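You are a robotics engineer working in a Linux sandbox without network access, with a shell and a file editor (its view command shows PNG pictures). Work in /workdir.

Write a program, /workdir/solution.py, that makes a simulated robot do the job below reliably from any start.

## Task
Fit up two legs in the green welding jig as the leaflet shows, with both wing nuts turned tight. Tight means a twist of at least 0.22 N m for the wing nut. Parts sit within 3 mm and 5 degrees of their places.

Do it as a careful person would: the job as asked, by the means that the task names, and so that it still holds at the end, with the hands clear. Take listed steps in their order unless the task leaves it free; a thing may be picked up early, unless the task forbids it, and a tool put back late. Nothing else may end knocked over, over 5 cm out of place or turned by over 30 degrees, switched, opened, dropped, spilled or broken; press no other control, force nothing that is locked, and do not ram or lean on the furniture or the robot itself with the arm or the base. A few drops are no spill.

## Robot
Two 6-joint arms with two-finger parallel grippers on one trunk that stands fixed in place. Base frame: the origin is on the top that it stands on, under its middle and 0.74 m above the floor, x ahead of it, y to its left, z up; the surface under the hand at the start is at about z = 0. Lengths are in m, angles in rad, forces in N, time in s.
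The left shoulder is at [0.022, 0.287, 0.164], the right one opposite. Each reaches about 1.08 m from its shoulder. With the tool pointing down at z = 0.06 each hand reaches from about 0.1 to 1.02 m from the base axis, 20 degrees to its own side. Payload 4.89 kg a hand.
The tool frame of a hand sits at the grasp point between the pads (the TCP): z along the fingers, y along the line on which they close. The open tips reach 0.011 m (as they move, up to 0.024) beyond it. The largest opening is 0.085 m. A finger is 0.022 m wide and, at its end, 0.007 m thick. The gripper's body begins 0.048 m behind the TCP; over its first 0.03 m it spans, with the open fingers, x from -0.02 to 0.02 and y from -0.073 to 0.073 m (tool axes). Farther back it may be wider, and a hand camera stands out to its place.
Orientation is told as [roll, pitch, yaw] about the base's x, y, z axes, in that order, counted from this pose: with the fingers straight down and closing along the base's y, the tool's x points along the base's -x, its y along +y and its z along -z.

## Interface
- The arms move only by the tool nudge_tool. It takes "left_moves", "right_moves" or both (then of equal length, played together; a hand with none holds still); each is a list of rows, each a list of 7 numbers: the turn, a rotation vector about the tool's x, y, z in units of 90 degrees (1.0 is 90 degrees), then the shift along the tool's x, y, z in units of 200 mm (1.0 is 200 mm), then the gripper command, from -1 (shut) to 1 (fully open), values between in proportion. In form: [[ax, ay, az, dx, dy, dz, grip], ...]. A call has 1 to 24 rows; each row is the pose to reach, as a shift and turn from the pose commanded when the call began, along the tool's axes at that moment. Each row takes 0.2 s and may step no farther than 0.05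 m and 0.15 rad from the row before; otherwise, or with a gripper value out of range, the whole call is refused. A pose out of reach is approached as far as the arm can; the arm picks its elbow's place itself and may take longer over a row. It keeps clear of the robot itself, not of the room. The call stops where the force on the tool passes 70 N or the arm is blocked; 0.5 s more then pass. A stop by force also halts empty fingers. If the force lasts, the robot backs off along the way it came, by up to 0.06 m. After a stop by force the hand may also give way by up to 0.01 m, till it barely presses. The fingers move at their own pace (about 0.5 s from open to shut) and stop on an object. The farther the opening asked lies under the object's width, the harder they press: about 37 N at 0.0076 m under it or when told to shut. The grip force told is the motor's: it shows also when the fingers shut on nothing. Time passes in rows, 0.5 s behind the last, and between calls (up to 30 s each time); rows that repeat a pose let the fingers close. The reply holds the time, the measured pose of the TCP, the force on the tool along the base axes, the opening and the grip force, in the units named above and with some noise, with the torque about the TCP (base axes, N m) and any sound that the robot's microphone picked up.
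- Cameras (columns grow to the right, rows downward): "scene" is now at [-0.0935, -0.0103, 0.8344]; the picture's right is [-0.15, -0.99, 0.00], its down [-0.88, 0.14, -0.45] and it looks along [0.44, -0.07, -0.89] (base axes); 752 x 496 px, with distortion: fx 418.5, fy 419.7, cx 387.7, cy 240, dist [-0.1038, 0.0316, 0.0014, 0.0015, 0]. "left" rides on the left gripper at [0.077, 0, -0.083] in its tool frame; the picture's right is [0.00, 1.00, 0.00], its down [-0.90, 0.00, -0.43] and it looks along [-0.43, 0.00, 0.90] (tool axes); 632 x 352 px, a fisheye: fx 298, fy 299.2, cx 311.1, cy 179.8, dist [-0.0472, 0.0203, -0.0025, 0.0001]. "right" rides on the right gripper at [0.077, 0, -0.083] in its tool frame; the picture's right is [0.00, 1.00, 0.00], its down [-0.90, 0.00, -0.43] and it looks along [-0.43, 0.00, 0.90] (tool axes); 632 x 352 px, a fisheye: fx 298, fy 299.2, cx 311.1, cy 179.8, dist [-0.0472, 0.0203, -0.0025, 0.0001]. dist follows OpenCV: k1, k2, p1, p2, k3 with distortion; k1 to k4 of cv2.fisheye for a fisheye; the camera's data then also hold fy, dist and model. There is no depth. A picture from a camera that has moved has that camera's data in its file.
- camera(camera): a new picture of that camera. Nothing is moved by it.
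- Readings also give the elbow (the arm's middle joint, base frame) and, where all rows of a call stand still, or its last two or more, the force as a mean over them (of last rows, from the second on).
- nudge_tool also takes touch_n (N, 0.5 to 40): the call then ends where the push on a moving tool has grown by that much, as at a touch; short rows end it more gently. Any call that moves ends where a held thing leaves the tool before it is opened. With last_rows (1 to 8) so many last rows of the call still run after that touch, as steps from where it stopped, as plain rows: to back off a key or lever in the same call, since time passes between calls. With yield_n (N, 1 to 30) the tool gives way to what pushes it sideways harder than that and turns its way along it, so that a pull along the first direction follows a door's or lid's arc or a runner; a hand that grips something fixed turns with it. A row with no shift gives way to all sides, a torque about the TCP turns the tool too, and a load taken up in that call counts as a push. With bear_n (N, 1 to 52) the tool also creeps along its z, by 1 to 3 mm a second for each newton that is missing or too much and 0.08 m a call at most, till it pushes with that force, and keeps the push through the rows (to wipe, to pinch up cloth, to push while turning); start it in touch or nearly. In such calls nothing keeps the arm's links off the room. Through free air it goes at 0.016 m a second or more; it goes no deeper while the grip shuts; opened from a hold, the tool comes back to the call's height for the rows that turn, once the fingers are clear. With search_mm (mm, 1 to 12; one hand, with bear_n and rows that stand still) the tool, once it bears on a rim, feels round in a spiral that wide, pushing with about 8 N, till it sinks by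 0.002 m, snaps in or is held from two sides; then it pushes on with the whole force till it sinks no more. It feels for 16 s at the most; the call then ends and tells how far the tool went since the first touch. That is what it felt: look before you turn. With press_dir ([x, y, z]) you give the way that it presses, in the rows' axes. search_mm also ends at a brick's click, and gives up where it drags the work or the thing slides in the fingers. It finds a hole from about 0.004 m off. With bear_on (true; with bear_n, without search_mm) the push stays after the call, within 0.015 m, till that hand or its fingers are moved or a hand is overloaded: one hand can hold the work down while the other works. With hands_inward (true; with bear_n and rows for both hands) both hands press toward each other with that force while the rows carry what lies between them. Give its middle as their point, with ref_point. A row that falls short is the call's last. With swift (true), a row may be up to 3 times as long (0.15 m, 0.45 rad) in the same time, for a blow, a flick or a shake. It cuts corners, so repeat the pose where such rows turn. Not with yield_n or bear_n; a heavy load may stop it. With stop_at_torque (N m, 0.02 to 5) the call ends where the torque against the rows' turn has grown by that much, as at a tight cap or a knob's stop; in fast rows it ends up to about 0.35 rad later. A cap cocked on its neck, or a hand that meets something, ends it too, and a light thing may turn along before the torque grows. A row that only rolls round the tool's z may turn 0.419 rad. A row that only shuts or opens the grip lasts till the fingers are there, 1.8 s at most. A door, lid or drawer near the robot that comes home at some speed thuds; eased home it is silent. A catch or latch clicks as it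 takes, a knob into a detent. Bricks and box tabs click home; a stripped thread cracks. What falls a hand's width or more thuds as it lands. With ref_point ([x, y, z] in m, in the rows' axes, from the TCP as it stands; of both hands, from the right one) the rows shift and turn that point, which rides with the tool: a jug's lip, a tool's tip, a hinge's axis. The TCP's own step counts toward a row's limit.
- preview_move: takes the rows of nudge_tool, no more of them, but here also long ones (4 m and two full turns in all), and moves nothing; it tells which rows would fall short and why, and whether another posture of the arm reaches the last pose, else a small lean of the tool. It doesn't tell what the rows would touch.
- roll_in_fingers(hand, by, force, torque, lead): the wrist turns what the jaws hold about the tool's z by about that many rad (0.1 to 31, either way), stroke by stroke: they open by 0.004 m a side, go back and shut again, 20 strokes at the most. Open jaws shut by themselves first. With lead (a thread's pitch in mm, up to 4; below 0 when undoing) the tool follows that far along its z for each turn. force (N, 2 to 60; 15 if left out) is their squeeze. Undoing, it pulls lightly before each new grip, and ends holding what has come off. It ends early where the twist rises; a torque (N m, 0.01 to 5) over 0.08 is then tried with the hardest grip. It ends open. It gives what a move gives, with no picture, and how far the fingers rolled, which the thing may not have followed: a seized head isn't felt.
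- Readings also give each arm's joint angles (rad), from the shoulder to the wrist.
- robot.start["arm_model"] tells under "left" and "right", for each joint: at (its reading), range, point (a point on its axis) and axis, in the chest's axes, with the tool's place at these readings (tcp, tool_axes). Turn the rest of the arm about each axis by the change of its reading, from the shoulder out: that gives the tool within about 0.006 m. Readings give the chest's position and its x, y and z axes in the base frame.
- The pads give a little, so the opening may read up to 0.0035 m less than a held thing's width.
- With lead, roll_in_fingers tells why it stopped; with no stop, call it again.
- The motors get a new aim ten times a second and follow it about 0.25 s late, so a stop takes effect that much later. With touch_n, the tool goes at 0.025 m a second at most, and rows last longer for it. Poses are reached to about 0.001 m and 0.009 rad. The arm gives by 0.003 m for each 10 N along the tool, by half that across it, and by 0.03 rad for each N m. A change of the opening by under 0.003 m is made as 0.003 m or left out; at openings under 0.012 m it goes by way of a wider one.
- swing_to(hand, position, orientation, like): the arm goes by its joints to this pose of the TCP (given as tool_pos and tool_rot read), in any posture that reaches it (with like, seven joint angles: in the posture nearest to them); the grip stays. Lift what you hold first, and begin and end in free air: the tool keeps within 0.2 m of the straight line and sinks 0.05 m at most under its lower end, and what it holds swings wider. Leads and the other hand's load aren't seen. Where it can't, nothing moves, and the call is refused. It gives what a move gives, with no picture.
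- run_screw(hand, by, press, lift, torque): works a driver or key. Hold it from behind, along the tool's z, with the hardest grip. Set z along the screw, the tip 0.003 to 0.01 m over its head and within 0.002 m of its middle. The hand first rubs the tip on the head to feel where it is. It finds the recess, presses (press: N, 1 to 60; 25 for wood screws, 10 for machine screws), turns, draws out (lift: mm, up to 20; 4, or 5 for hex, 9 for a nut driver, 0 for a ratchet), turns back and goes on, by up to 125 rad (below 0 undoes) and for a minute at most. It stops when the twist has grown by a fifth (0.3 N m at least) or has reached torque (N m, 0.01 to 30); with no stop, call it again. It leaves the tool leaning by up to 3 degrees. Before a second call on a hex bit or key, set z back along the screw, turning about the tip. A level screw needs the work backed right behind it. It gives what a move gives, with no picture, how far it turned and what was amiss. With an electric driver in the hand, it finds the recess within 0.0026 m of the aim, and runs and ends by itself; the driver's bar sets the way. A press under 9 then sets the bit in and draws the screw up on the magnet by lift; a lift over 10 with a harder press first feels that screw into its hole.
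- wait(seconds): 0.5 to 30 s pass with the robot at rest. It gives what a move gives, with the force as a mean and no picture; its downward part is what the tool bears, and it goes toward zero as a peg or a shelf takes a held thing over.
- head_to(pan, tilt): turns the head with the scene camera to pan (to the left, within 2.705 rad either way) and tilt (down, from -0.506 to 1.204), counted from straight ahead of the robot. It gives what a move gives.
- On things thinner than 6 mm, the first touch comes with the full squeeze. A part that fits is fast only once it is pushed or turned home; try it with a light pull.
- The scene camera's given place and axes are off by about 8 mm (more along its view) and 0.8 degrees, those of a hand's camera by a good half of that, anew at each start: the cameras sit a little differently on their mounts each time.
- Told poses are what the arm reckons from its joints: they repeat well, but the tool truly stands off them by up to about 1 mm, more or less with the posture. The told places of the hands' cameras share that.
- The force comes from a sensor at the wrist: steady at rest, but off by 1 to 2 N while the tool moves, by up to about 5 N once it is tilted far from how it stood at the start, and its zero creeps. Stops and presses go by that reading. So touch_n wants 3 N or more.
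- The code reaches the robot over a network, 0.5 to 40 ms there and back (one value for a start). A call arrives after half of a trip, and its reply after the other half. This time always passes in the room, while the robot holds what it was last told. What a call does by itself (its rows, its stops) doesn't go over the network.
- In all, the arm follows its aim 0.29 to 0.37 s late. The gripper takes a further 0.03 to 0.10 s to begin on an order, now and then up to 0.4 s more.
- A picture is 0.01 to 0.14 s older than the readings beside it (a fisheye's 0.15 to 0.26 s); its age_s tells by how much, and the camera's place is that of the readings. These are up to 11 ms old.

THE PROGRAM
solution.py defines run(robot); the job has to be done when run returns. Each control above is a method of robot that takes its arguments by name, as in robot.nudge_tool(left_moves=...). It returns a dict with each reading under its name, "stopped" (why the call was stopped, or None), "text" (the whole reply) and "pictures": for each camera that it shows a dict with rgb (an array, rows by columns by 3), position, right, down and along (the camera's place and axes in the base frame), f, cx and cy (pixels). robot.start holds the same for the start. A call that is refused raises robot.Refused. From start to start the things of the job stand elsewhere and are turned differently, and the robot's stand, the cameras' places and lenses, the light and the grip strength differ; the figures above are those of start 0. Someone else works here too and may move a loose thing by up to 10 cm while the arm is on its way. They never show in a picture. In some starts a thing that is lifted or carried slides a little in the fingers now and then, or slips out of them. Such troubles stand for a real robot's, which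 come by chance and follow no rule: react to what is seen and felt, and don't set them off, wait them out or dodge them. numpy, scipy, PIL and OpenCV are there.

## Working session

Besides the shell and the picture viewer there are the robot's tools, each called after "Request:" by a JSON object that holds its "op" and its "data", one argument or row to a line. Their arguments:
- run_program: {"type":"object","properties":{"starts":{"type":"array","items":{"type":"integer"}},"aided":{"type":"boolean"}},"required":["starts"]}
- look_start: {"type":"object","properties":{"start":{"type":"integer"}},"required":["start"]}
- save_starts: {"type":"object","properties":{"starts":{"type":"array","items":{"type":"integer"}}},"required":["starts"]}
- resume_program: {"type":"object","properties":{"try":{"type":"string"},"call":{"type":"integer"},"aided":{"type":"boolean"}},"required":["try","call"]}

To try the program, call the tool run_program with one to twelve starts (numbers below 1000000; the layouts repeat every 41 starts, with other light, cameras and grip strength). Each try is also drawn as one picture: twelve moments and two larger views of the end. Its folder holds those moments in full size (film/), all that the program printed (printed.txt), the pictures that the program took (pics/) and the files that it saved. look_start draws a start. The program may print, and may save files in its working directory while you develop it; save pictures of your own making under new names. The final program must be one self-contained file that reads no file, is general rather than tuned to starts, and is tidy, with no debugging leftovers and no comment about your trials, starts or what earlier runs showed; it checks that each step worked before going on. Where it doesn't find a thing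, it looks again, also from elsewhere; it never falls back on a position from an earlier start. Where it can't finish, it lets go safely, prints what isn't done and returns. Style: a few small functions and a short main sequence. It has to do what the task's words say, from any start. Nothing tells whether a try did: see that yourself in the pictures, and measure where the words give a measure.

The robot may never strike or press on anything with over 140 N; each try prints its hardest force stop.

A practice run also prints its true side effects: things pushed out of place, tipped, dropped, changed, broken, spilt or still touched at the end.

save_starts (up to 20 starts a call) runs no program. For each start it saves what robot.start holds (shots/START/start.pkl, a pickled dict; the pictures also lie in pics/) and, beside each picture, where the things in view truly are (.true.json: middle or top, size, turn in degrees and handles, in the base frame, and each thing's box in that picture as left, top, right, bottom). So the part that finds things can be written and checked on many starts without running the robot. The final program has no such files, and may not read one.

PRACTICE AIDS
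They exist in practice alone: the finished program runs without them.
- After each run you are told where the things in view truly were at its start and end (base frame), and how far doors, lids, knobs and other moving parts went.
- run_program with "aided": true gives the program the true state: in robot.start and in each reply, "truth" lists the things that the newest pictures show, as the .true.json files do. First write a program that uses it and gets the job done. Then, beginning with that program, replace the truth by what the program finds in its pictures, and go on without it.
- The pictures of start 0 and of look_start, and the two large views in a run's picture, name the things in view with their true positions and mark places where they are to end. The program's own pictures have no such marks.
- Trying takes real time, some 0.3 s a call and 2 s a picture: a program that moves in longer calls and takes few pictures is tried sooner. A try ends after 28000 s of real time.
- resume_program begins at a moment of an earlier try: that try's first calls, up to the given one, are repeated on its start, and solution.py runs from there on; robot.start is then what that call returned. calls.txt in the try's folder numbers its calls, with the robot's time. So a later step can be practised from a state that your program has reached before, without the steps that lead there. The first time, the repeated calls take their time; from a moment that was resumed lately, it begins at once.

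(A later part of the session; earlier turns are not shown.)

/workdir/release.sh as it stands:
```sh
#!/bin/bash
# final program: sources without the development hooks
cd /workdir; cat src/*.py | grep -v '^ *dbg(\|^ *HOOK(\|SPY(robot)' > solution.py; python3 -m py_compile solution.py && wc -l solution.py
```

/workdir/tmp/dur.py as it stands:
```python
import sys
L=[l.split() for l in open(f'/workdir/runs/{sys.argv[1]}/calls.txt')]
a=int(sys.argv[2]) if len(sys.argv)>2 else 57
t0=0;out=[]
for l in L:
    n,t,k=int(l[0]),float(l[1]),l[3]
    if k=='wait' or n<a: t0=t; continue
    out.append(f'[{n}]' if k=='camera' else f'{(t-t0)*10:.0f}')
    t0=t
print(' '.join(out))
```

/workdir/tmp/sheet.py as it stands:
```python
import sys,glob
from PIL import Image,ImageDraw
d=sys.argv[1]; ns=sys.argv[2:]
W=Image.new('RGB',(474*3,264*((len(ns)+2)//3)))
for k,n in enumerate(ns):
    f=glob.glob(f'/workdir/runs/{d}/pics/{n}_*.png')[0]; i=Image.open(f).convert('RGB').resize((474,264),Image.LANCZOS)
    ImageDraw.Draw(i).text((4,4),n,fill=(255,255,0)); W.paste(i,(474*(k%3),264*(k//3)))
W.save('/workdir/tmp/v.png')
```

Request:
{"op": "run_program", "data": {
  "starts": [16429,16432,16433,16436,16439,16440]
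}}

```text
start 16429: the program ran to its end; ended at 1402 s after 654 calls; force stops 0; side effects: none; picture: runs/070_start16429/film.png
truly, at the start (base frame, m): fixing plate middle [0.45, 0.248, 0.02], turned -83.0 degrees; short bar middle [0.34, 0.313, 0.008], turned -124.0 degrees; long bar middle [0.373, -0.28, 0.065], turned -96.0 degrees; clamp bridge middle [0.534, -0.307, 0.01], turned 108.0 degrees; fixing plate middle [0.461, 0.158, 0.02], turned -83.0 degrees; short bar middle [0.178, 0.214, 0.008], turned -86.0 degrees; short bar middle [0.199, 0.087, 0.008], turned -112.0 degrees; long bar middle [0.367, -0.34, 0.065], turned -96.0 degrees; clamp bridge middle [0.162, -0.024, 0.01], turned 27.0 degrees; wing nut middle [0.257, -0.423, 0.009], turned -48.0 degrees; wing nut middle [0.46, -0.113, 0.009], turned -142.0 degrees; leaflet middle [0.642, -0.008, 0.133], turned -90.0 degrees; post block middle [0.37, -0.31, 0.014], turned -96.0 degrees; plate stand middle [0.456, 0.203, 0.012], turned -83.0 degrees
truly, at the end (base frame, m): fixing plate middle [0.343, 0.027, 0.026], turned -90.0 degrees; short bar middle [0.38, -0.139, 0.032], turned 1.0 degrees; short bar middle [0.331, -0.01, 0.032], turned 90.0 degrees; long bar middle [0.38, -0.09, 0.084], turned 90.0 degrees; clamp bridge middle [0.343, 0.027, 0.038], turned 45.0 degrees; fixing plate middle [0.343, -0.127, 0.026], turned 1.0 degrees; short bar middle [0.331, -0.09, 0.032], turned 90.0 degrees; short bar middle [0.38, 0.039, 0.032], turned 0.0 degrees; long bar middle [0.38, -0.01, 0.084], turned -90.0 degrees; clamp bridge middle [0.344, -0.127, 0.038], turned 135.0 degrees; wing nut middle [0.343, -0.127, 0.06], turned 160.0 degrees; wing nut middle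 [0.343, 0.027, 0.06], turned 146.0 degrees; post block middle [0.37, -0.31, 0.014], turned -96.0 degrees
Trouble with a short bar: the fingers did not close on it.
Trouble with a short bar: stopped in row 19 (left hand): the held thing left the tool; the commanded pose is now the measured one.
Trouble with a wing nut: it is not where it was.

start 16432: the program ran to its end; ended at 1486 s after 672 calls; force stops 0; side effects: none; picture: runs/070_start16432/film.png
truly, at the start (base frame, m): fixing plate middle [0.369, 0.202, 0.02], turned -90.0 degrees; short bar middle [0.169, 0.18, 0.008], turned -60.0 degrees; short bar middle [0.286, 0.261, 0.008], turned -126.0 degrees; long bar middle [0.352, -0.33, 0.065], turned -113.0 degrees; clamp bridge middle [0.476, -0.036, 0.01], turned -54.0 degrees; fixing plate middle [0.369, 0.112, 0.02], turned -90.0 degrees; short bar middle [0.16, 0.064, 0.008], turned -119.0 degrees; short bar middle [0.27, 0.084, 0.008], turned -61.0 degrees; long bar middle [0.328, -0.385, 0.065], turned -113.0 degrees; clamp bridge middle [0.484, -0.2, 0.01], turned -132.0 degrees; wing nut middle [0.405, -0.465, 0.009], turned -154.0 degrees; wing nut middle [0.188, -0.302, 0.009], turned -53.0 degrees; leaflet middle [0.658, -0.081, 0.133], turned -88.0 degrees; post block middle [0.34, -0.357, 0.014], turned -113.0 degrees; plate stand middle [0.369, 0.157, 0.012], turned -90.0 degrees
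truly, at the end (base frame, m): fixing plate middle [0.343, -0.022, 0.026], turned 1.0 degrees; short bar middle [0.38, -0.189, 0.032], turned -180.0 degrees; short bar middle [0.38, -0.01, 0.032], turned 180.0 degrees; long bar middle [0.38, -0.14, 0.084], turned -180.0 degrees; clamp bridge middle [0.344, -0.177, 0.038], turned 135.0 degrees; fixing plate middle [0.343, -0.177, 0.026], turned 0.0 degrees; short bar middle [0.33, -0.06, 0.032], turned 90.0 degrees; short bar middle [0.331, -0.14, 0.032], turned 43.0 degrees; long bar middle [0.38, -0.06, 0.084], turned 90.0 degrees; clamp bridge middle [0.344, -0.023, 0.038], turned 45.0 degrees; wing nut middle [0.343, -0.177, 0.06], turned 121.0 degrees; wing nut middle [0.343, -0.023, 0.06], turned 135.0 degrees; post block middle [0.34, -0.358, 0.014], turned -112.0 degrees
Trouble with a short bar: stopped in row 17 (left hand): the held thing left the tool; the commanded pose is now the measured one.

start 16433: the program ran to its end; ended at 1223 s after 573 calls; force stops 0; side effects: none; picture: runs/070_start16433/film.png
truly, at the start (base frame, m): fixing plate middle [0.397, 0.271, 0.02], turned -103.0 degrees; short bar middle [0.22, 0.345, 0.008], turned -103.0 degrees; short bar middle [0.221, 0.258, 0.008], turned -93.0 degrees; long bar middle [0.466, -0.202, 0.065], turned -111.0 degrees; clamp bridge middle [0.172, -0.158, 0.01], turned 171.0 degrees; fixing plate middle [0.378, 0.183, 0.02], turned -103.0 degrees; short bar middle [0.165, 0.077, 0.008], turned -67.0 degrees; short bar middle [0.222, 0.167, 0.008], turned -120.0 degrees; long bar middle [0.445, -0.258, 0.065], turned -111.0 degrees; clamp bridge middle [0.111, -0.296, 0.01], turned -43.0 degrees; wing nut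 middle [0.194, -0.412, 0.009], turned -52.0 degrees; wing nut middle [0.547, -0.342, 0.009], turned -44.0 degrees; leaflet middle [0.623, -0.028, 0.133], turned -91.0 degrees; post block middle [0.456, -0.23, 0.014], turned -111.0 degrees; plate stand middle [0.387, 0.227, 0.012], turned -103.0 degrees
truly, at the end (base frame, m): fixing plate middle [0.343, 0.027, 0.026], turned -90.0 degrees; short bar middle [0.38, -0.14, 0.032], turned 180.0 degrees; short bar middle [0.331, -0.09, 0.032], turned -90.0 degrees; long bar middle [0.38, -0.09, 0.084], turned 90.0 degrees; clamp bridge middle [0.342, 0.026, 0.038], turned -135.0 degrees; fixing plate middle [0.344, -0.127, 0.026], turned -90.0 degrees; short bar middle [0.38, 0.039, 0.032], turned 0.0 degrees; short bar middle [0.331, -0.01, 0.032], turned 90.0 degrees; long bar middle [0.38, -0.01, 0.084], turned -90.0 degrees; clamp bridge middle [0.343, -0.128, 0.038], turned 135.0 degrees; wing nut middle [0.343, -0.127, 0.06], turned 98.0 degrees; wing nut middle [0.343, 0.027, 0.06], turned 96.0 degrees; post block middle [0.456, -0.23, 0.014], turned -111.0 degrees; plate stand middle [0.388, 0.227, 0.012], turned -103.0 degrees

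start 16436: the program ran to its end; ended at 1201 s after 569 calls; force stops 0; side effects: none; picture: runs/070_start16436/film.png
truly, at the start (base frame, m): fixing plate middle [0.415, 0.242, 0.02], turned -91.0 degrees; short bar middle [0.17, 0.256, 0.008], turned -129.0 degrees; short bar middle [0.299, 0.264, 0.008], turned -62.0 degrees; long bar middle [0.46, -0.233, 0.065], turned -97.0 degrees; clamp bridge middle [0.129, -0.155, 0.01], turned 115.0 degrees; fixing plate middle [0.414, 0.152, 0.02], turned -91.0 degrees; short bar middle [0.266, 0.198, 0.008], turned -84.0 degrees; short bar middle [0.281, 0.147, 0.008], turned -78.0 degrees; long bar middle [0.453, -0.293, 0.065], turned -97.0 degrees; clamp bridge middle [0.426, -0.423, 0.01], turned 4.0 degrees; wing nut middle [0.359, -0.224, 0.009], turned 37.0 degrees; wing nut middle [0.312, -0.33, 0.009], turned 141.0 degrees; leaflet middle [0.604, 0.038, 0.133], turned -85.0 degrees; plate stand middle [0.414, 0.197, 0.012], turned -91.0 degrees; post block middle [0.456, -0.263, 0.014], turned -97.0 degrees
truly, at the end (base frame, m): fixing plate middle [0.343, 0.027, 0.026], turned -90.0 degrees; short bar middle [0.38, -0.14, 0.032], turned 0.0 degrees; short bar middle [0.331, -0.01, 0.032], turned 90.0 degrees; long bar middle [0.38, -0.09, 0.084], turned -90.0 degrees; clamp bridge middle [0.344, -0.127, 0.038], turned -45.0 degrees; fixing plate middle [0.344, -0.127, 0.026], turned -90.0 degrees; short bar middle [0.38, 0.039, 0.032], turned 0.0 degrees; short bar middle [0.331, -0.09, 0.032], turned 90.0 degrees; long bar middle [0.38, -0.01, 0.084], turned -90.0 degrees; clamp bridge middle [0.343, 0.026, 0.038], turned 45.0 degrees; wing nut middle [0.343, -0.127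, 0.06], turned -111.0 degrees; wing nut middle [0.343, 0.027, 0.06], turned 99.0 degrees; post block middle [0.457, -0.263, 0.014], turned -96.0 degrees

start 16439: the program ran to its end; ended at 1256 s after 607 calls; force stops 0; side effects: none; picture: runs/070_start16439/film.png
truly, at the start (base frame, m): fixing plate middle [0.355, 0.426, 0.02], turned -92.0 degrees; short bar middle [0.163, 0.353, 0.008], turned -103.0 degrees; short bar middle [0.169, 0.265, 0.008], turned -109.0 degrees; long bar middle [0.376, -0.216, 0.065], turned -69.0 degrees; clamp bridge middle [0.151, 0.004, 0.01], turned -176.0 degrees; fixing plate middle [0.352, 0.336, 0.02], turned -92.0 degrees; short bar middle [0.176, 0.183, 0.008], turned -107.0 degrees; short bar middle [0.343, 0.246, 0.008], turned -86.0 degrees; long bar middle [0.398, -0.272, 0.065], turned -69.0 degrees; clamp bridge middle [0.107, -0.236, 0.01], turned 27.0 degrees; wing nut middle [0.148, -0.153, 0.009], turned 131.0 degrees; wing nut middle [0.213, -0.208, 0.009], turned 49.0 degrees; leaflet middle [0.592, 0.155, 0.133], turned -104.0 degrees; post block middle [0.387, -0.244, 0.014], turned -69.0 degrees; plate stand middle [0.353, 0.381, 0.012], turned -92.0 degrees
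truly, at the end (base frame, m): fixing plate middle [0.344, 0.127, 0.026], turned -90.0 degrees; short bar middle [0.38, -0.039, 0.032], turned 0.0 degrees; short bar middle [0.331, 0.01, 0.032], turned -90.0 degrees; long bar middle [0.38, 0.01, 0.084], turned 0.0 degrees; clamp bridge middle [0.344, 0.127, 0.038], turned 45.0 degrees; fixing plate middle [0.343, -0.026, 0.026], turned -91.0 degrees; short bar middle [0.38, 0.139, 0.032], turned -180.0 degrees; short bar middle [0.33, 0.09, 0.032], turned -90.0 degrees; long bar middle [0.38, 0.09, 0.084], turned -90.0 degrees; clamp bridge middle [0.344, -0.026, 0.038], turned 135.0 degrees; wing nut middle [0.343, -0.027, 0.06], turned -20.0 degrees; wing nut middle [0.343, 0.127, 0.06], turned 80.0 degrees; plate stand middle [0.353, 0.381, 0.012], turned -92.0 degrees; post block middle [0.388, -0.244, 0.014], turned -68.0 degrees
Trouble with a short bar: it did not come to rest on the table.

start 16440: the program ran to its end; ended at 1173 s after 564 calls; force stops 0; side effects: none; picture: runs/070_start16440/film.png
truly, at the start (base frame, m): fixing plate middle [0.473, 0.293, 0.02], turned -100.0 degrees; short bar middle [0.16, 0.237, 0.008], turned -112.0 degrees; short bar middle [0.286, 0.33, 0.008], turned -81.0 degrees; long bar middle [0.46, -0.228, 0.065], turned -87.0 degrees; clamp bridge middle [0.422, -0.397, 0.01], turned -102.0 degrees; fixing plate middle [0.457, 0.204, 0.02], turned -100.0 degrees; short bar middle [0.362, 0.262, 0.008], turned -95.0 degrees; short bar middle [0.153, 0.076, 0.008], turned -104.0 degrees; long bar middle [0.463, -0.288, 0.065], turned -87.0 degrees; clamp bridge middle [0.345, -0.274, 0.01], turned -72.0 degrees; wing nut middle [0.249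, -0.268, 0.009], turned 101.0 degrees; wing nut middle [0.131, -0.211, 0.009], turned -152.0 degrees; plate stand middle [0.465, 0.248, 0.012], turned -100.0 degrees; leaflet middle [0.645, 0.03, 0.133], turned -90.0 degrees; post block middle [0.461, -0.258, 0.014], turned -87.0 degrees
truly, at the end (base frame, m): fixing plate middle [0.343, 0.077, 0.026], turned -90.0 degrees; short bar middle [0.38, -0.09, 0.032], turned 0.0 degrees; short bar middle [0.331, -0.041, 0.032], turned 89.0 degrees; long bar middle [0.38, -0.04, 0.084], turned 180.0 degrees; clamp bridge middle [0.344, -0.077, 0.038], turned -45.0 degrees; fixing plate middle [0.343, -0.077, 0.026], turned -90.0 degrees; short bar middle [0.331, 0.04, 0.032], turned 90.0 degrees; short bar middle [0.38, 0.089, 0.032], turned 0.0 degrees; long bar middle [0.38, 0.04, 0.084], turned -90.0 degrees; clamp bridge middle [0.344, 0.077, 0.038], turned -135.0 degrees; wing nut middle [0.343, 0.077, 0.06], turned 176.0 degrees; wing nut middle [0.343, -0.077, 0.06], turned 128.0 degrees; post block middle [0.462, -0.258, 0.014], turned -87.0 degrees; plate stand middle [0.466, 0.248, 0.012], turned -99.0 degrees
```

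```bash
cd /workdir; cat tmp/top.py; cd tmp && python3 top.py 070_start16432; cd ..; python3 tmp/dur.py 070_start16439 57 | cut -c1-1300; ls runs/070_start16439/pics | grep png | tr '\n' ' ' | cut -c1-1500
```

```text
# the jig as seen from above in a try's last pictures, rectified at the short bars' height: top.py RUN...
from pics import *
rows=[]
for run in sys.argv[1:]:
    P=Pics(run); out=[]
    ns=sorted(P.f)[-12:]; J=P.jig['left']
    def cover(n):
        v=P.view(n); g=np.array([[x,y,.04] for x in np.linspace(-.05,.05,5) for y in np.linspace(-.13,.13,9)]); p=apply(inv(v.pose),apply(J,g))
        return v.shows(v.pixels(p)).mean()/norm(p,axis=1).mean()**.5
    for n in sorted(ns,key=cover)[-2:]:
        v=P.view(n); x,y=np.meshgrid(np.arange(.07,-.07,-.0005),np.arange(.15,-.15,-.0005),indexing='ij')
        px=v.pixels(apply(inv(v.pose)@P.jig[P.side(n)],np.stack([x,y,0*x+.04],-1))).astype(np.float32)
        im=cv2.remap(v.lens['rgb'],px,None,cv2.INTER_CUBIC); cv2.putText(im,f'{run} {n}',(4,14),0,.5,(255,255,0)); out.append(im)
    rows.append(np.hstack(out))
cv2.imwrite('v.png',np.vstack(rows)[...,::-1])
350 53 [60] 19 [63] 11 23 14 11 18 39 14 36 22 15 22 15 [77] 14 [80] 39 [83] 19 [86] 11 22 14 11 18 37 14 40 22 17 21 14 [100] 15 [103] 56 46 [107] 19 [110] 11 22 13 18 23 14 36 23 20 23 17 [123] 17 [126] 121 [129] 28 [132] 11 23 12 19 55 25 10 16 24 13 18 18 [146] 14 [149] 11 23 14 18 55 14 15 34 23 16 19 14 [163] 15 [166] 94 10 [170] 35 [173] 12 22 12 19 55 28 10 15 23 13 20 56 24 [188] 17 [191] 11 22 13 18 47 30 15 34 22 13 22 17 [205] 16 [208] 45 [211] 51 48 15 [216] 11 23 12 19 54 17 10 14 54 21 10 14 13 20 55 27 [234] 49 [237] 21 [240] 19 [243] 35 [246] 60 [249] 51 51 14 [254] 11 22 13 18 45 10 17 12 22 57 30 [267] 16 [270] 12 22 12 19 55 54 15 34 22 17 18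 15 [284] 15 [287] 51 28 [291] 25 [294] 11 22 13 18 49 28 12 35 22 17 18 17 [308] 18 [311] 92 15 48 [316] 35 [319] 12 22 13 18 47 10 16 24 13 20 29 [332] 19 [335] 11 22 13 18 49 33 12 34 23 16 21 15 [349] 15 [352] 123 [355] 36 [358] 11 23 14 10 19 55 24 10 17 23 12 21 91 18 [374] 15 [377] 11 23 12 19 28 9 28 52 55 12 45 16 14 55 14 45 16 14 55 14 45 16 14 55 14 45 16 13 54 14 45 16 15 54 14 45 16 15 54 14 45 16 15 54 13 44 17 12 54 13 44 17 14 54 13 44 17 14 54 13 44 17 14 55 12 44 17 14 22 12 13 12 21 14 [453] 15 [456] 78 [459] 37 [462] 11 22 15 10 18 57 18 11 14 22 13 22 58 13 [478] 17 [481] 11 22 13 18 43 8 29 46 54 13 
000_left.png 000_right.png 000_scene.png 005_left.png 009_left.png 013_left.png 017_left.png 020_left.png 024_left.png 027_left.png 031_left.png 035_left.png 040_right.png 044_right.png 048_right.png 052_right.png 055_right.png 059_right.png 062_right.png 066_right.png 070_right.png 075_left.png 079_left.png 096_left.png 099_left.png 102_left.png 106_left.png 122_left.png 125_left.png 130_left.png 133_left.png 148_left.png 151_left.png 155_left.png 158_left.png 173_left.png 177_left.png 192_left.png 195_left.png 200_left.png 203_left.png 220_left.png 223_left.png 238_left.png 241_left.png 245_left.png 250_left.png 270_left.png 273_left.png 276_left.png 279_left.png 282_left.png 286_left.png 291_left.png 305_left.png 308_left.png 323_left.png 326_left.png 331_left.png 334_left.png 349_left.png 352_left.png 357_right.png 360_right.png 374_right.png 377_right.png 392_right.png 395_right.png 398_right.png 401_right.png 418_right.png 422_right.png 502_right.png 505_right.png 508_right.png 511_right.png 528_right.png 531_right.png 612_right.png 615_right.png 618_right.png 621_right.png 634_right.png 637_right.png 640_right.png 643_right.png 657_right.png 660_right.png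 
```

View /workdir/tmp/v.png

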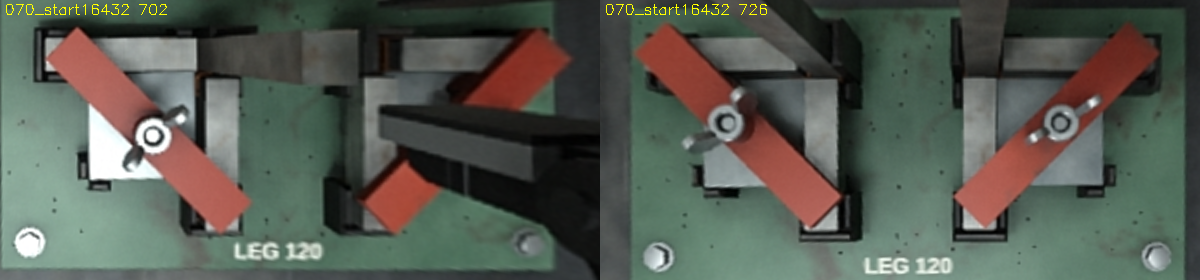

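```bash
cd /workdir && python3 tmp/sheet.py 070_start16439 245 250 270 273 276 279 282 286 291 305 308 323; sed -n '216,232p' runs/070_start16439/calls.txt
```

```text
216 413.2 s camera
217 414.3 s nudge_tool
218 416.6 s nudge_tool
219 417.8 s nudge_tool
220 419.7 s nudge_tool
221 425.1 s nudge_tool
222 426.8 s nudge_tool
223 427.8 s nudge_tool
224 429.2 s nudge_tool
225 434.6 s nudge_tool
226 436.7 s nudge_tool
227 437.7 s nudge_tool
228 439.1 s nudge_tool
229 440.4 s nudge_tool
230 442.4 s nudge_tool
231 447.9 s nudge_tool
232 450.6 s nudge_tool
```

View /workdir/tmp/v.png

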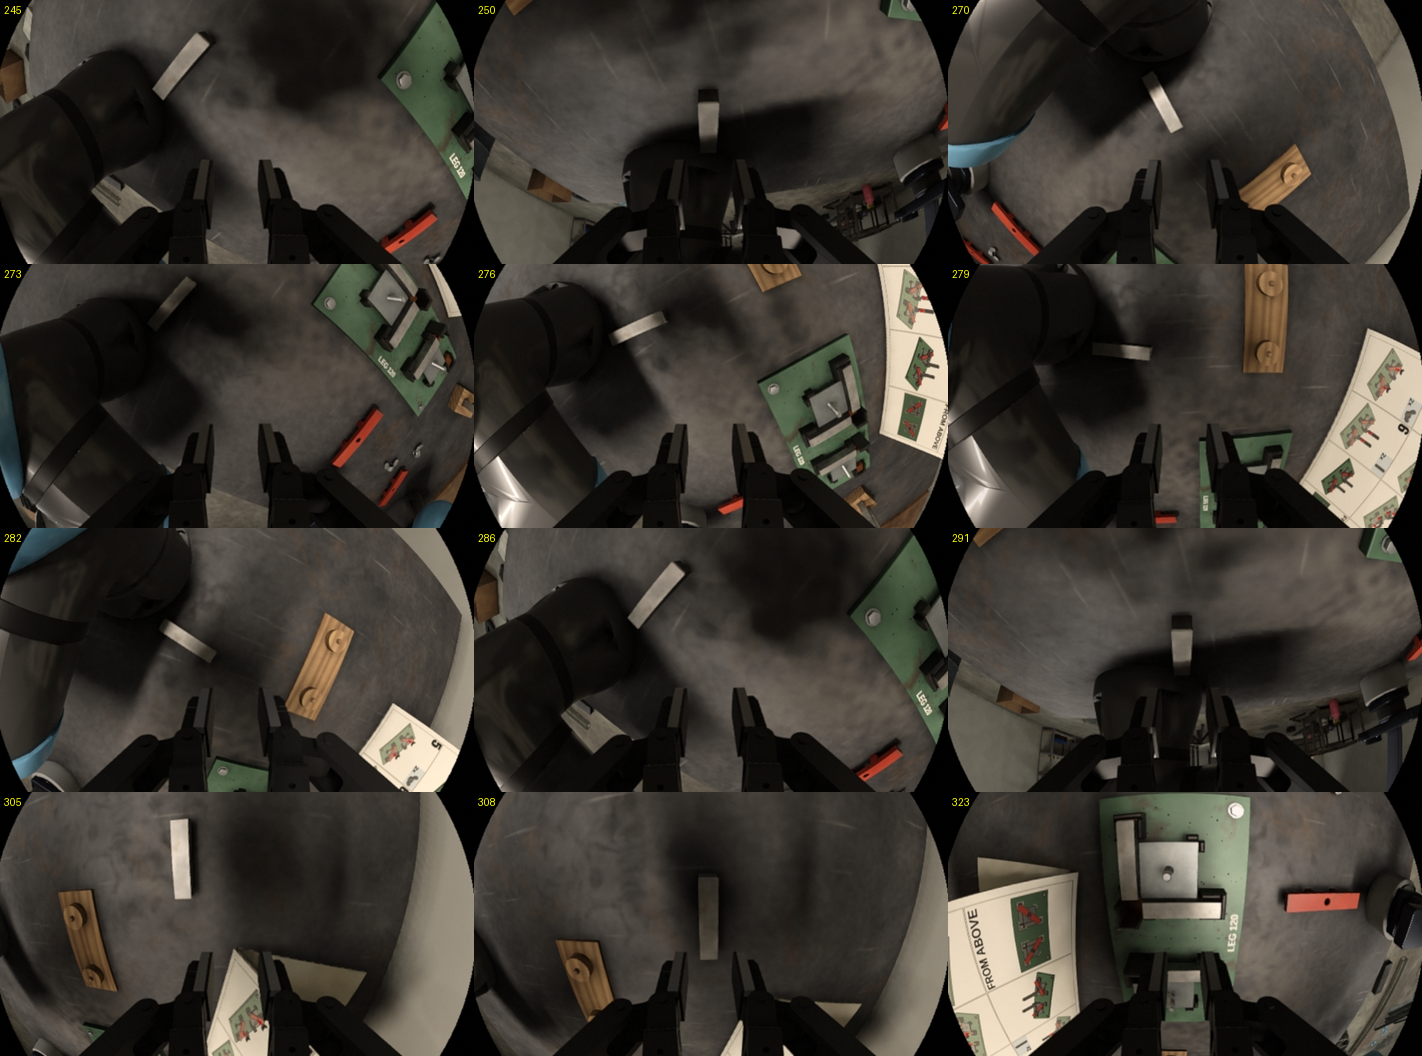

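```bash
cd /workdir && cat > solution.py <<'E'
def run(robot):
    s = robot.start
    print(s.get("stopped"), [(k, s[k]) for k in s if k.startswith("left") and k.endswith(("force", "tool_pos", "tool_rot", "gap", "torque"))])
    for camera in ("left", "scene"):
        print([(t["centre"], t["yaw"], t.get("tilt"), t.get("foot_top_z")) for t in robot.camera(camera=camera)["truth"] if t["name"] == "short bar"])
E
```

```text
(no output)
```

Request:
{"op": "resume_program", "data": {
  "try": "070_start16439",
  "call": 224,
  "aided": true
}}

```text
start 16439: the program ran to its end; ended at 429 s after 2 calls; force stops 0; side effects: fu arm0 is still touched; picture: runs/071_start16439/film.png
truly, at the start (base frame, m): fixing plate middle [0.355, 0.426, 0.02], turned -92.0 degrees; short bar middle [0.163, 0.353, 0.008], turned -103.0 degrees; short bar middle [0.169, 0.265, 0.008], turned -109.0 degrees; long bar middle [0.376, -0.216, 0.065], turned -69.0 degrees; clamp bridge middle [0.151, 0.004, 0.01], turned -176.0 degrees; fixing plate middle [0.352, 0.336, 0.02], turned -92.0 degrees; short bar middle [0.176, 0.183, 0.008], turned -107.0 degrees; short bar middle [0.343, 0.246, 0.008], turned -86.0 degrees; long bar middle [0.398, -0.272, 0.065], turned -69.0 degrees; clamp bridge middle [0.107, -0.236, 0.01], turned 27.0 degrees; wing nut middle [0.148, -0.153, 0.009], turned 131.0 degrees; wing nut middle [0.213, -0.208, 0.009], turned 49.0 degrees; leaflet middle [0.592, 0.155, 0.133], turned -104.0 degrees; post block middle [0.387, -0.244, 0.014], turned -69.0 degrees; plate stand middle [0.353, 0.381, 0.012], turned -92.0 degrees
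truly, at the end (base frame, m): fixing plate middle [0.344, 0.127, 0.026], turned -90.0 degrees; short bar middle [0.5, 0.479, 0.023], turned 135.0 degrees; short bar middle [0.331, 0.01, 0.032], turned -90.0 degrees; long bar middle [0.376, -0.216, 0.065], turned -69.0 degrees; clamp bridge middle [0.151, 0.004, 0.01], turned -176.0 degrees; fixing plate middle [0.343, -0.026, 0.026], turned -91.0 degrees; short bar middle [0.38, 0.139, 0.032], turned -180.0 degrees; short bar middle [0.33, 0.09, 0.032], turned -90.0 degrees; long bar middle [0.398, -0.272, 0.065], turned -69.0 degrees; clamp bridge middle [0.107, -0.236, 0.01], turned 27.0 degrees; wing nut middle [0.148, -0.153, 0.009], turned 131.0 degrees; wing nut middle [0.213, -0.208, 0.009], turned 49.0 degrees; plate stand middle [0.353, 0.381, 0.012], turned -92.0 degrees; leaflet middle [0.592, 0.155, 0.133], turned -104.0 degrees; post block middle [0.387, -0.244, 0.014], turned -69.0 degrees
stopped in row 4 (left hand): the force on the tool changed by as much as was asked; the commanded pose now lies on the row's line, as far along as the tool got [('left_tool_pos', [0.4799, 0.4593, 0.0497]), ('left_tool_rot', [-0.004, -0.527, 0.784]), ('left_force', [-0.5, 0.9, -1.6]), ('left_wrist_torque', [-0.14, -0.04, -0.08]), ('left_finger_gap', 0.0158), ('left_grasp_force', 24.0)]
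[([0.5, 0.479, 0.023], 135.0, 108, [0.003, 0.043]), ([0.331, 0.01, 0.032], -90.0, 90, [0.024, 0.04]), ([0.38, 0.139, 0.032], -180.0, 90, [0.024, 0.04]), ([0.33, 0.09, 0.032], -90.0, 90, [0.024, 0.04])]
[([0.5, 0.479, 0.023], 135.0, 108, [0.003, 0.043]), ([0.331, 0.01, 0.032], -90.0, 90, [0.024, 0.04]), ([0.38, 0.139, 0.032], -180.0, 90, [0.024, 0.04]), ([0.33, 0.09, 0.032], -90.0, 90, [0.024, 0.04])]
```

```bash
cd /workdir && ./release.sh && cmp solution.py tmp/release_v10.py && echo restored; ls runs/071*/pics
```

```text
1246 solution.py
restored
261_left.json
261_left.png
262_scene.json
262_scene.png
```

Request:
{"op": "run_program", "data": {
  "starts": [20507,20511,20516,20524,20531,20538]
}}

```text
start 20507: the program ran to its end; ended at 1694 s after 727 calls; force stops 0; side effects: none; picture: runs/072_start20507/film.png
truly, at the start (base frame, m): fixing plate middle [0.365, 0.266, 0.02], turned -57.0 degrees; short bar middle [0.191, 0.404, 0.008], turned -94.0 degrees; short bar middle [0.141, 0.326, 0.008], turned -81.0 degrees; long bar middle [0.366, -0.264, 0.065], turned -101.0 degrees; clamp bridge middle [0.226, -0.206, 0.01], turned 158.0 degrees; fixing plate middle [0.414, 0.19, 0.02], turned -57.0 degrees; short bar middle [0.11, 0.233, 0.008], turned -104.0 degrees; short bar middle [0.234, 0.239, 0.008], turned -95.0 degrees; long bar middle [0.355, -0.323, 0.065], turned -101.0 degrees; clamp bridge middle [0.165, 0.021, 0.01], turned -19.0 degrees; wing nut middle [0.078, -0.165, 0.009], turned -11.0 degrees; wing nut middle [0.169, -0.385, 0.009], turned 178.0 degrees; leaflet middle [0.592, -0.045, 0.133], turned -90.0 degrees; plate stand middle [0.39, 0.228, 0.012], turned -57.0 degrees; post block middle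 [0.36, -0.294, 0.014], turned -101.0 degrees
truly, at the end (base frame, m): fixing plate middle [0.294, 0.077, 0.026], turned 0.0 degrees; short bar middle [0.33, 0.09, 0.032], turned 180.0 degrees; short bar middle [0.33, -0.089, 0.032], turned 180.0 degrees; long bar middle [0.33, -0.04, 0.084], turned 90.0 degrees; clamp bridge middle [0.293, -0.076, 0.038], turned 135.0 degrees; fixing plate middle [0.293, -0.077, 0.026], turned 180.0 degrees; short bar middle [0.28, -0.04, 0.032], turned -90.0 degrees; short bar middle [0.28, 0.041, 0.032], turned -90.0 degrees; long bar middle [0.33, 0.04, 0.084], turned -90.0 degrees; clamp bridge middle [0.293, 0.077, 0.038], turned 45.0 degrees; wing nut middle [0.293, 0.077, 0.06], turned 174.0 degrees; wing nut middle [0.293, -0.077, 0.06], turned -80.0 degrees; post block middle [0.359, -0.293, 0.014], turned -101.0 degrees; plate stand middle [0.39, 0.228, 0.012], turned -57.0 degrees
Trouble with a wing nut: the fingers did not close on it.
Trouble with a wing nut: the fingers met something on the way down.
Trouble with a wing nut: the fingers met something on the way down.
Trouble with a wing nut: the fingers met something on the way down.
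Trouble with a wing nut: the fingers met something on the way down.

start 20511: the program ran to its end; ended at 1267 s after 596 calls; force stops 0; side effects: none; picture: runs/072_start20511/film.png
truly, at the start (base frame, m): fixing plate middle [0.366, 0.365, 0.02], turned -74.0 degrees; short bar middle [0.17, 0.364, 0.008], turned -63.0 degrees; short bar middle [0.273, 0.366, 0.008], turned -116.0 degrees; long bar middle [0.42, -0.195, 0.065], turned -124.0 degrees; clamp bridge middle [0.16, -0.108, 0.01], turned -173.0 degrees; fixing plate middle [0.391, 0.279, 0.02], turned -74.0 degrees; short bar middle [0.275, 0.312, 0.008], turned -90.0 degrees; short bar middle [0.163, 0.202, 0.008], turned -89.0 degrees; long bar middle [0.386, -0.244, 0.065], turned -124.0 degrees; clamp bridge middle [0.455, 0.012, 0.01], turned 3.0 degrees; wing nut middle [0.58, -0.292, 0.009], turned 17.0 degrees; wing nut middle [0.281, -0.294, 0.009], turned 115.0 degrees; leaflet middle [0.636, 0.015, 0.133], turned -89.0 degrees; plate stand middle [0.379, 0.322, 0.012], turned -74.0 degrees; post block middle [0.403, -0.219, 0.014], turned -124.0 degrees
truly, at the end (base frame, m): fixing plate middle [0.344, 0.127, 0.026], turned -90.0 degrees; short bar middle [0.38, -0.039, 0.032], turned 0.0 degrees; short bar middle [0.331, 0.09, 0.032], turned -90.0 degrees; long bar middle [0.38, 0.01, 0.084], turned -90.0 degrees; clamp bridge middle [0.344, 0.127, 0.038], turned 45.0 degrees; fixing plate middle [0.344, -0.027, 0.026], turned 0.0 degrees; short bar middle [0.38, 0.139, 0.032], turned 0.0 degrees; short bar middle [0.331, 0.01, 0.032], turned -90.0 degrees; long bar middle [0.38, 0.09, 0.084], turned 90.0 degrees; clamp bridge middle [0.342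, -0.028, 0.038], turned 135.0 degrees; wing nut middle [0.343, 0.127, 0.06], turned 86.0 degrees; wing nut middle [0.343, -0.027, 0.06], turned 153.0 degrees; plate stand middle [0.379, 0.322, 0.012], turned -74.0 degrees; post block middle [0.403, -0.219, 0.014], turned -124.0 degrees

start 20516: the program ran to its end; ended at 1627 s after 727 calls; force stops 0; side effects: none; picture: runs/072_start20516/film.png
truly, at the start (base frame, m): fixing plate middle [0.306, 0.249, 0.02], turned -89.0 degrees; short bar middle [0.264, 0.364, 0.008], turned -94.0 degrees; short bar middle [0.084, 0.272, 0.008], turned -58.0 degrees; long bar middle [0.261, -0.341, 0.065], turned -66.0 degrees; clamp bridge middle [0.185, -0.254, 0.01], turned -176.0 degrees; fixing plate middle [0.307, 0.159, 0.02], turned -89.0 degrees; short bar middle [0.068, 0.148, 0.008], turned -79.0 degrees; short bar middle [0.085, 0.061, 0.008], turned -58.0 degrees; long bar middle [0.285, -0.396, 0.065], turned -66.0 degrees; clamp bridge middle [0.089, -0.099, 0.01], turned 81.0 degrees; wing nut middle [0.14, -0.306, 0.009], turned 161.0 degrees; wing nut middle [0.203, -0.474, 0.009], turned -128.0 degrees; leaflet middle [0.543, 0.064, 0.133], turned -87.0 degrees; plate stand middle [0.306, 0.204, 0.012], turned -89.0 degrees
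truly, at the end (base frame, m): fixing plate middle [0.243, 0.027, 0.026], turned 180.0 degrees; short bar middle [0.231, -0.01, 0.032], turned -90.0 degrees; short bar middle [0.28, -0.14, 0.032], turned 0.0 degrees; long bar middle [0.28, -0.01, 0.084], turned -90.0 degrees; clamp bridge middle [0.243, -0.126, 0.038], turned -45.0 degrees; fixing plate middle [0.243, -0.126, 0.026], turned 90.0 degrees; short bar middle [0.28, 0.04, 0.032], turned -28.0 degrees; short bar middle [0.231, -0.09, 0.032], turned 90.0 degrees; long bar middle [0.28, -0.09, 0.084], turned -90.0 degrees; clamp bridge middle [0.243, 0.028, 0.038], turned 45.0 degrees; wing nut middle [0.243, 0.027, 0.06], turned -23.0 degrees; wing nut middle [0.243, -0.127, 0.06], turned 13.0 degrees; post block middle [0.273, -0.368, 0.014], turned -66.0 degrees
Trouble with a fixing plate: it slipped from the fingers.
Trouble with a short bar: stopped in row 7 (left hand): the held thing left the tool; the commanded pose is now the measured one.
Trouble with a short bar: it slipped from the fingers.
Trouble with a clamp bridge: it did not go home.

start 20524: the program ran to its end; ended at 1245 s after 581 calls; force stops 0; side effects: none; picture: runs/072_start20524/film.png
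truly, at the start (base frame, m): fixing plate middle [0.383, 0.311, 0.02], turned -101.0 degrees; short bar middle [0.162, 0.309, 0.008], turned -106.0 degrees; short bar middle [0.153, 0.229, 0.008], turned -61.0 degrees; long bar middle [0.466, -0.267, 0.065], turned -84.0 degrees; clamp bridge middle [0.239, -0.367, 0.01], turned 159.0 degrees; fixing plate middle [0.366, 0.222, 0.02], turned -101.0 degrees; short bar middle [0.255, 0.211, 0.008], turned -80.0 degrees; short bar middle [0.17, 0.054, 0.008], turned -70.0 degrees; long bar middle [0.473, -0.326, 0.065], turned -84.0 degrees; clamp bridge middle [0.206, -0.081, 0.01], turned 139.0 degrees; wing nut middle [0.34, -0.351, 0.009], turned 83.0 degrees; wing nut middle [0.218, -0.438, 0.009], turned 51.0 degrees; leaflet middle [0.548, 0.056, 0.133], turned -87.0 degrees; post block middle [0.469, -0.297, 0.014], turned -84.0 degrees; plate stand middle [0.375, 0.267, 0.012], turned -101.0 degrees
truly, at the end (base frame, m): fixing plate middle [0.343, 0.026, 0.026], turned -90.0 degrees; short bar middle [0.331, -0.09, 0.032], turned -90.0 degrees; short bar middle [0.38, -0.14, 0.032], turned 0.0 degrees; long bar middle [0.38, -0.091, 0.084], turned 180.0 degrees; clamp bridge middle [0.343, -0.128, 0.038], turned -45.0 degrees; fixing plate middle [0.343, -0.127, 0.026], turned 0.0 degrees; short bar middle [0.331, -0.01, 0.032], turned 90.0 degrees; short bar middle [0.38, 0.039, 0.032], turned 0.0 degrees; long bar middle [0.38, -0.011, 0.084], turned -90.0 degrees; clamp bridge middle [0.344, 0.027, 0.038], turned 45.0 degrees; wing nut middle [0.343, -0.127, 0.06], turned 97.0 degrees; wing nut middle [0.343, 0.027, 0.06], turned 100.0 degrees; post block middle [0.469, -0.297, 0.014], turned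 -84.0 degrees; plate stand middle [0.375, 0.267, 0.012], turned -101.0 degrees

start 20531: the program ran to its end; ended at 1375 s after 630 calls; force stops 0; side effects: none; picture: runs/072_start20531/film.png
truly, at the start (base frame, m): fixing plate middle [0.376, 0.393, 0.02], turned -97.0 degrees; short bar middle [0.194, 0.406, 0.008], turned -116.0 degrees; short bar middle [0.219, 0.347, 0.008], turned -78.0 degrees; long bar middle [0.485, -0.164, 0.065], turned -83.0 degrees; clamp bridge middle [0.1, -0.173, 0.01], turned 78.0 degrees; fixing plate middle [0.365, 0.304, 0.02], turned -97.0 degrees; short bar middle [0.165, 0.214, 0.008], turned -100.0 degrees; short bar middle [0.243, 0.286, 0.008], turned -99.0 degrees; long bar middle [0.493, -0.224, 0.065], turned -83.0 degrees; clamp bridge middle [0.385, -0.296, 0.01], turned 74.0 degrees; wing nut middle [0.411, -0.117, 0.009], turned -161.0 degrees; wing nut middle [0.581, -0.218, 0.009], turned 115.0 degrees; leaflet middle [0.552, 0.166, 0.133], turned -85.0 degrees; post block middle [0.489, -0.194, 0.014], turned -83.0 degrees; plate stand middle [0.371, 0.349, 0.012], turned -97.0 degrees
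truly, at the end (base frame, m): fixing plate middle [0.344, 0.127, 0.026], turned -90.0 degrees; short bar middle [0.331, 0.009, 0.032], turned -90.0 degrees; short bar middle [0.38, -0.04, 0.032], turned 180.0 degrees; long bar middle [0.38, 0.009, 0.084], turned 0.0 degrees; clamp bridge middle [0.343, -0.028, 0.038], turned 135.0 degrees; fixing plate middle [0.343, -0.027, 0.026], turned -90.0 degrees; short bar middle [0.331, 0.09, 0.032], turned -90.0 degrees; short bar middle [0.38, 0.139, 0.032], turned 0.0 degrees; long bar middle [0.38, 0.09, 0.084], turned -90.0 degrees; clamp bridge middle [0.344, 0.127, 0.038], turned 45.0 degrees; wing nut middle [0.343, 0.127, 0.06], turned 81.0 degrees; wing nut middle [0.343, -0.027, 0.06], turned 124.0 degrees; plate stand middle [0.371, 0.349, 0.012], turned -97.0 degrees; leaflet middle [0.552, 0.166, 0.133], turned -85.0 degrees

start 20538: the program ran to its end; ended at 1504 s after 676 calls; force stops 0; side effects: none; picture: runs/072_start20538/film.png
truly, at the start (base frame, m): fixing plate middle [0.493, 0.377, 0.02], turned -105.0 degrees; short bar middle [0.366, 0.446, 0.008], turned -111.0 degrees; short bar middle [0.311, 0.38, 0.008], turned -87.0 degrees; long bar middle [0.425, -0.174, 0.065], turned -126.0 degrees; clamp bridge middle [0.188, -0.029, 0.01], turned 121.0 degrees; fixing plate middle [0.47, 0.29, 0.02], turned -105.0 degrees; short bar middle [0.294, 0.343, 0.008], turned -86.0 degrees; short bar middle [0.249, 0.262, 0.008], turned -123.0 degrees; long bar middle [0.389, -0.223, 0.065], turned -126.0 degrees; clamp bridge middle [0.176, -0.316, 0.01], turned -55.0 degrees; wing nut middle [0.371, -0.315, 0.009], turned -49.0 degrees; wing nut middle [0.476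, -0.031, 0.009], turned -124.0 degrees; leaflet middle [0.625, -0.024, 0.133], turned -88.0 degrees; plate stand middle [0.482, 0.333, 0.012], turned -105.0 degrees; post block middle [0.407, -0.198, 0.014], turned -126.0 degrees
truly, at the end (base frame, m): fixing plate middle [0.344, -0.027, 0.026], turned -90.0 degrees; short bar middle [0.33, 0.09, 0.032], turned 90.0 degrees; short bar middle [0.331, 0.01, 0.032], turned 90.0 degrees; long bar middle [0.38, 0.01, 0.084], turned 90.0 degrees; clamp bridge middle [0.343, 0.127, 0.038], turned 45.0 degrees; fixing plate middle [0.343, 0.127, 0.026], turned -90.0 degrees; short bar middle [0.38, -0.04, 0.032], turned 0.0 degrees; short bar middle [0.38, 0.14, 0.032], turned -180.0 degrees; long bar middle [0.38, 0.09, 0.084], turned -90.0 degrees; clamp bridge middle [0.343, -0.028, 0.038], turned 134.0 degrees; wing nut middle [0.343, 0.127, 0.06], turned 18.0 degrees; wing nut middle [0.343, -0.027, 0.06], turned 158.0 degrees; plate stand middle [0.482, 0.333, 0.012], turned -105.0 degrees; post block middle [0.407, -0.198, 0.014], turned -126.0 degrees
Trouble with a wing nut: stopped in row 14 (right hand): the held thing left the tool; the commanded pose is now the measured one.
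Trouble with a wing nut: it slipped from the fingers.
```

```bash
cd /workdir/tmp && python3 top.py 072_start20516 072_start20507 072_start20538 070_start16429 && cp v.png v_top.png; cd ..; python3 tmp/dur.py 072_start20507 380; ls runs/072_start20507/pics | grep png | tr '\n' ' ' | cut -c1000-3000
```

```text
47 31 9 29 115 55 13 45 17 15 55 13 45 17 15 55 15 45 17 13 55 12 45 18 12 55 13 45 17 19 55 13 45 17 15 55 13 45 17 13 55 12 45 17 15 55 13 45 17 15 55 13 45 17 15 55 15 45 17 15 55 13 45 17 12 21 13 13 13 19 17 [452] 17 [455] 115 [458] 31 [461] 11 23 13 13 19 44 [469] 20 [472] 27 [475] 19 [478] 56 11 [482] 289 [485] 31 [488] 12 22 255 55 37 [495] 42 [498] 10 19 272 29 33 [505] 31 [508] 11 19 251 55 37 [515] 41 [518] 9 20 177 29 49 11 23 45 [528] 26 [531] 34 [534] 192 9 11 23 42 19 56 22 [544] 32 [547] 25 [550] 38 [553] 17 [556] 223 15 [560] 51 49 17 [565] 12 23 13 19 55 45 11 17 24 13 23 74 [579] 30 [582] 12 23 15 11 19 55 19 11 17 25 13 20 56 51 [598] 17 [601] 11 23 13 19 47 9 28 112 55 17 45 17 15 55 13 45 17 13 55 13 45 17 15 54 13 45 17 15 55 13 45 17 15 55 13 45 17 13 54 14 44 17 15 55 13 45 17 15 55 13 46 17 15 55 15 45 17 15 55 13 44 18 14 55 13 45 17 15 15 13 10 24 15 [676] 15 [679] 43 [682] 18 [685] 12 23 13 18 44 15 35 23 17 21 17 [698] 17 [701] 32 [704] 17 [707] 11 23 13 19 55 25 15 35 23 17 23 18 [721] 17 [724] 14 55 29
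.png 524_right.png 527_right.png 531_right.png 535_right.png 538_right.png 545_left.png 548_left.png 556_right.png 559_right.png 566_left.png 569_left.png 580_right.png 583_right.png 586_right.png 596_right.png 600_right.png 603_right.png 606_right.png 609_right.png 613_right.png 618_right.png 633_right.png 636_right.png 652_right.png 655_right.png 733_right.png 736_right.png 739_right.png 742_right.png 755_right.png 758_right.png 761_right.png 765_right.png 779_right.png 782_right.png 
```

View /workdir/tmp/v_top.png

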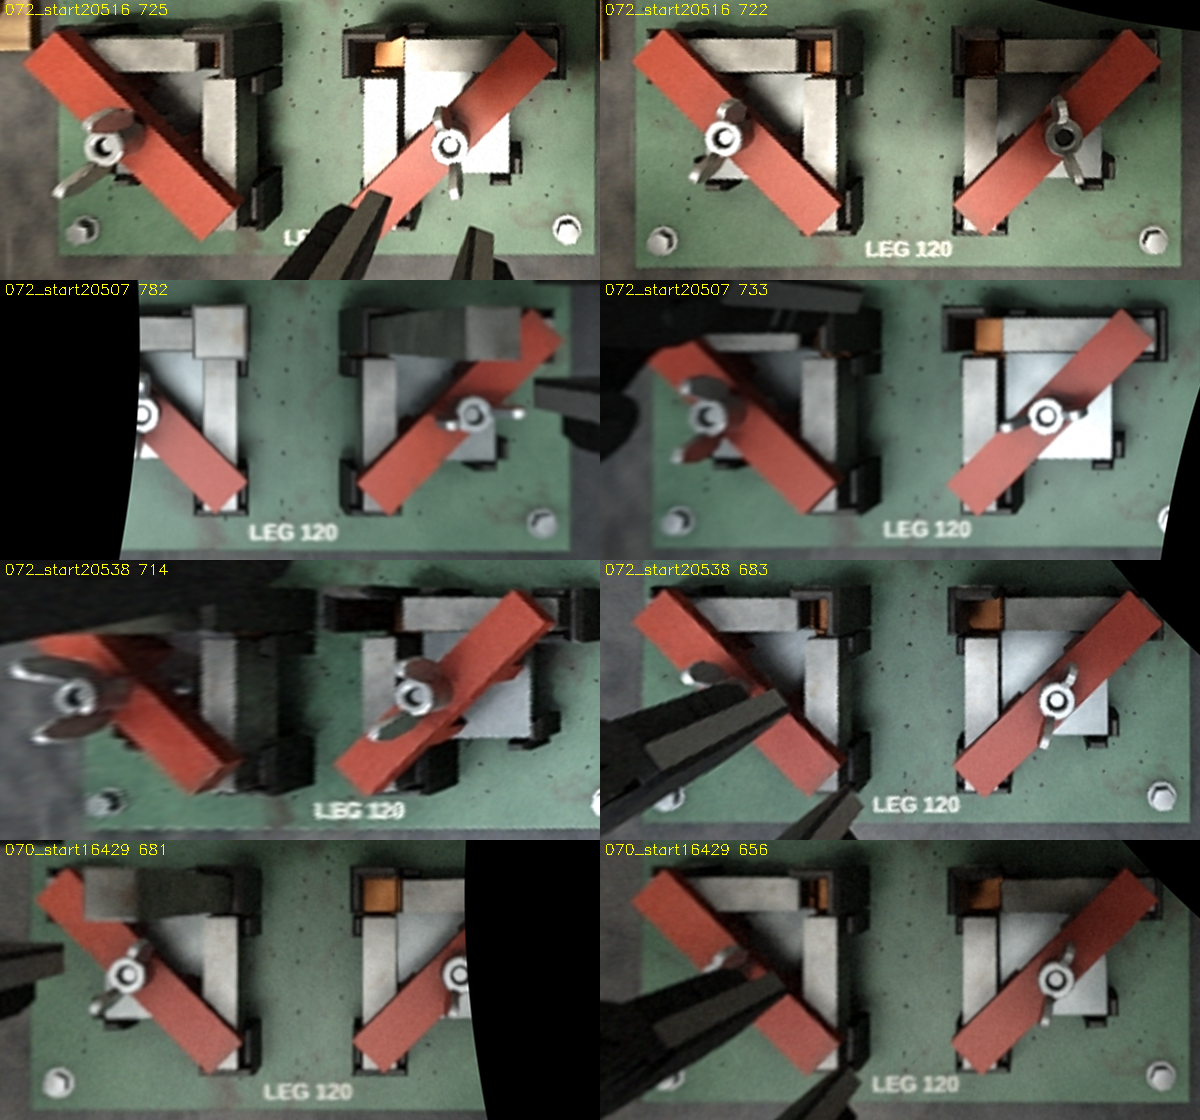

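```bash
cd /workdir; ls runs/072_start20507/pics | grep png | awk -F_ '$1>490 && $1<625' | tr '\n' ' '; python3 tmp/sheet.py 072_start20507 $(ls runs/072_start20507/pics | grep png | awk -F_ '$1>500 && $1<620 {print $1}' | sed -n '1,2p;8,20p' | head -15)
```

```text
500_right.png 503_right.png 507_right.png 510_right.png 518_right.png 521_right.png 524_right.png 527_right.png 531_right.png 535_right.png 538_right.png 545_left.png 548_left.png 556_right.png 559_right.png 566_left.png 569_left.png 580_right.png 583_right.png 586_right.png 596_right.png 600_right.png 603_right.png 606_right.png 609_right.png 613_right.png 618_right.png 
```

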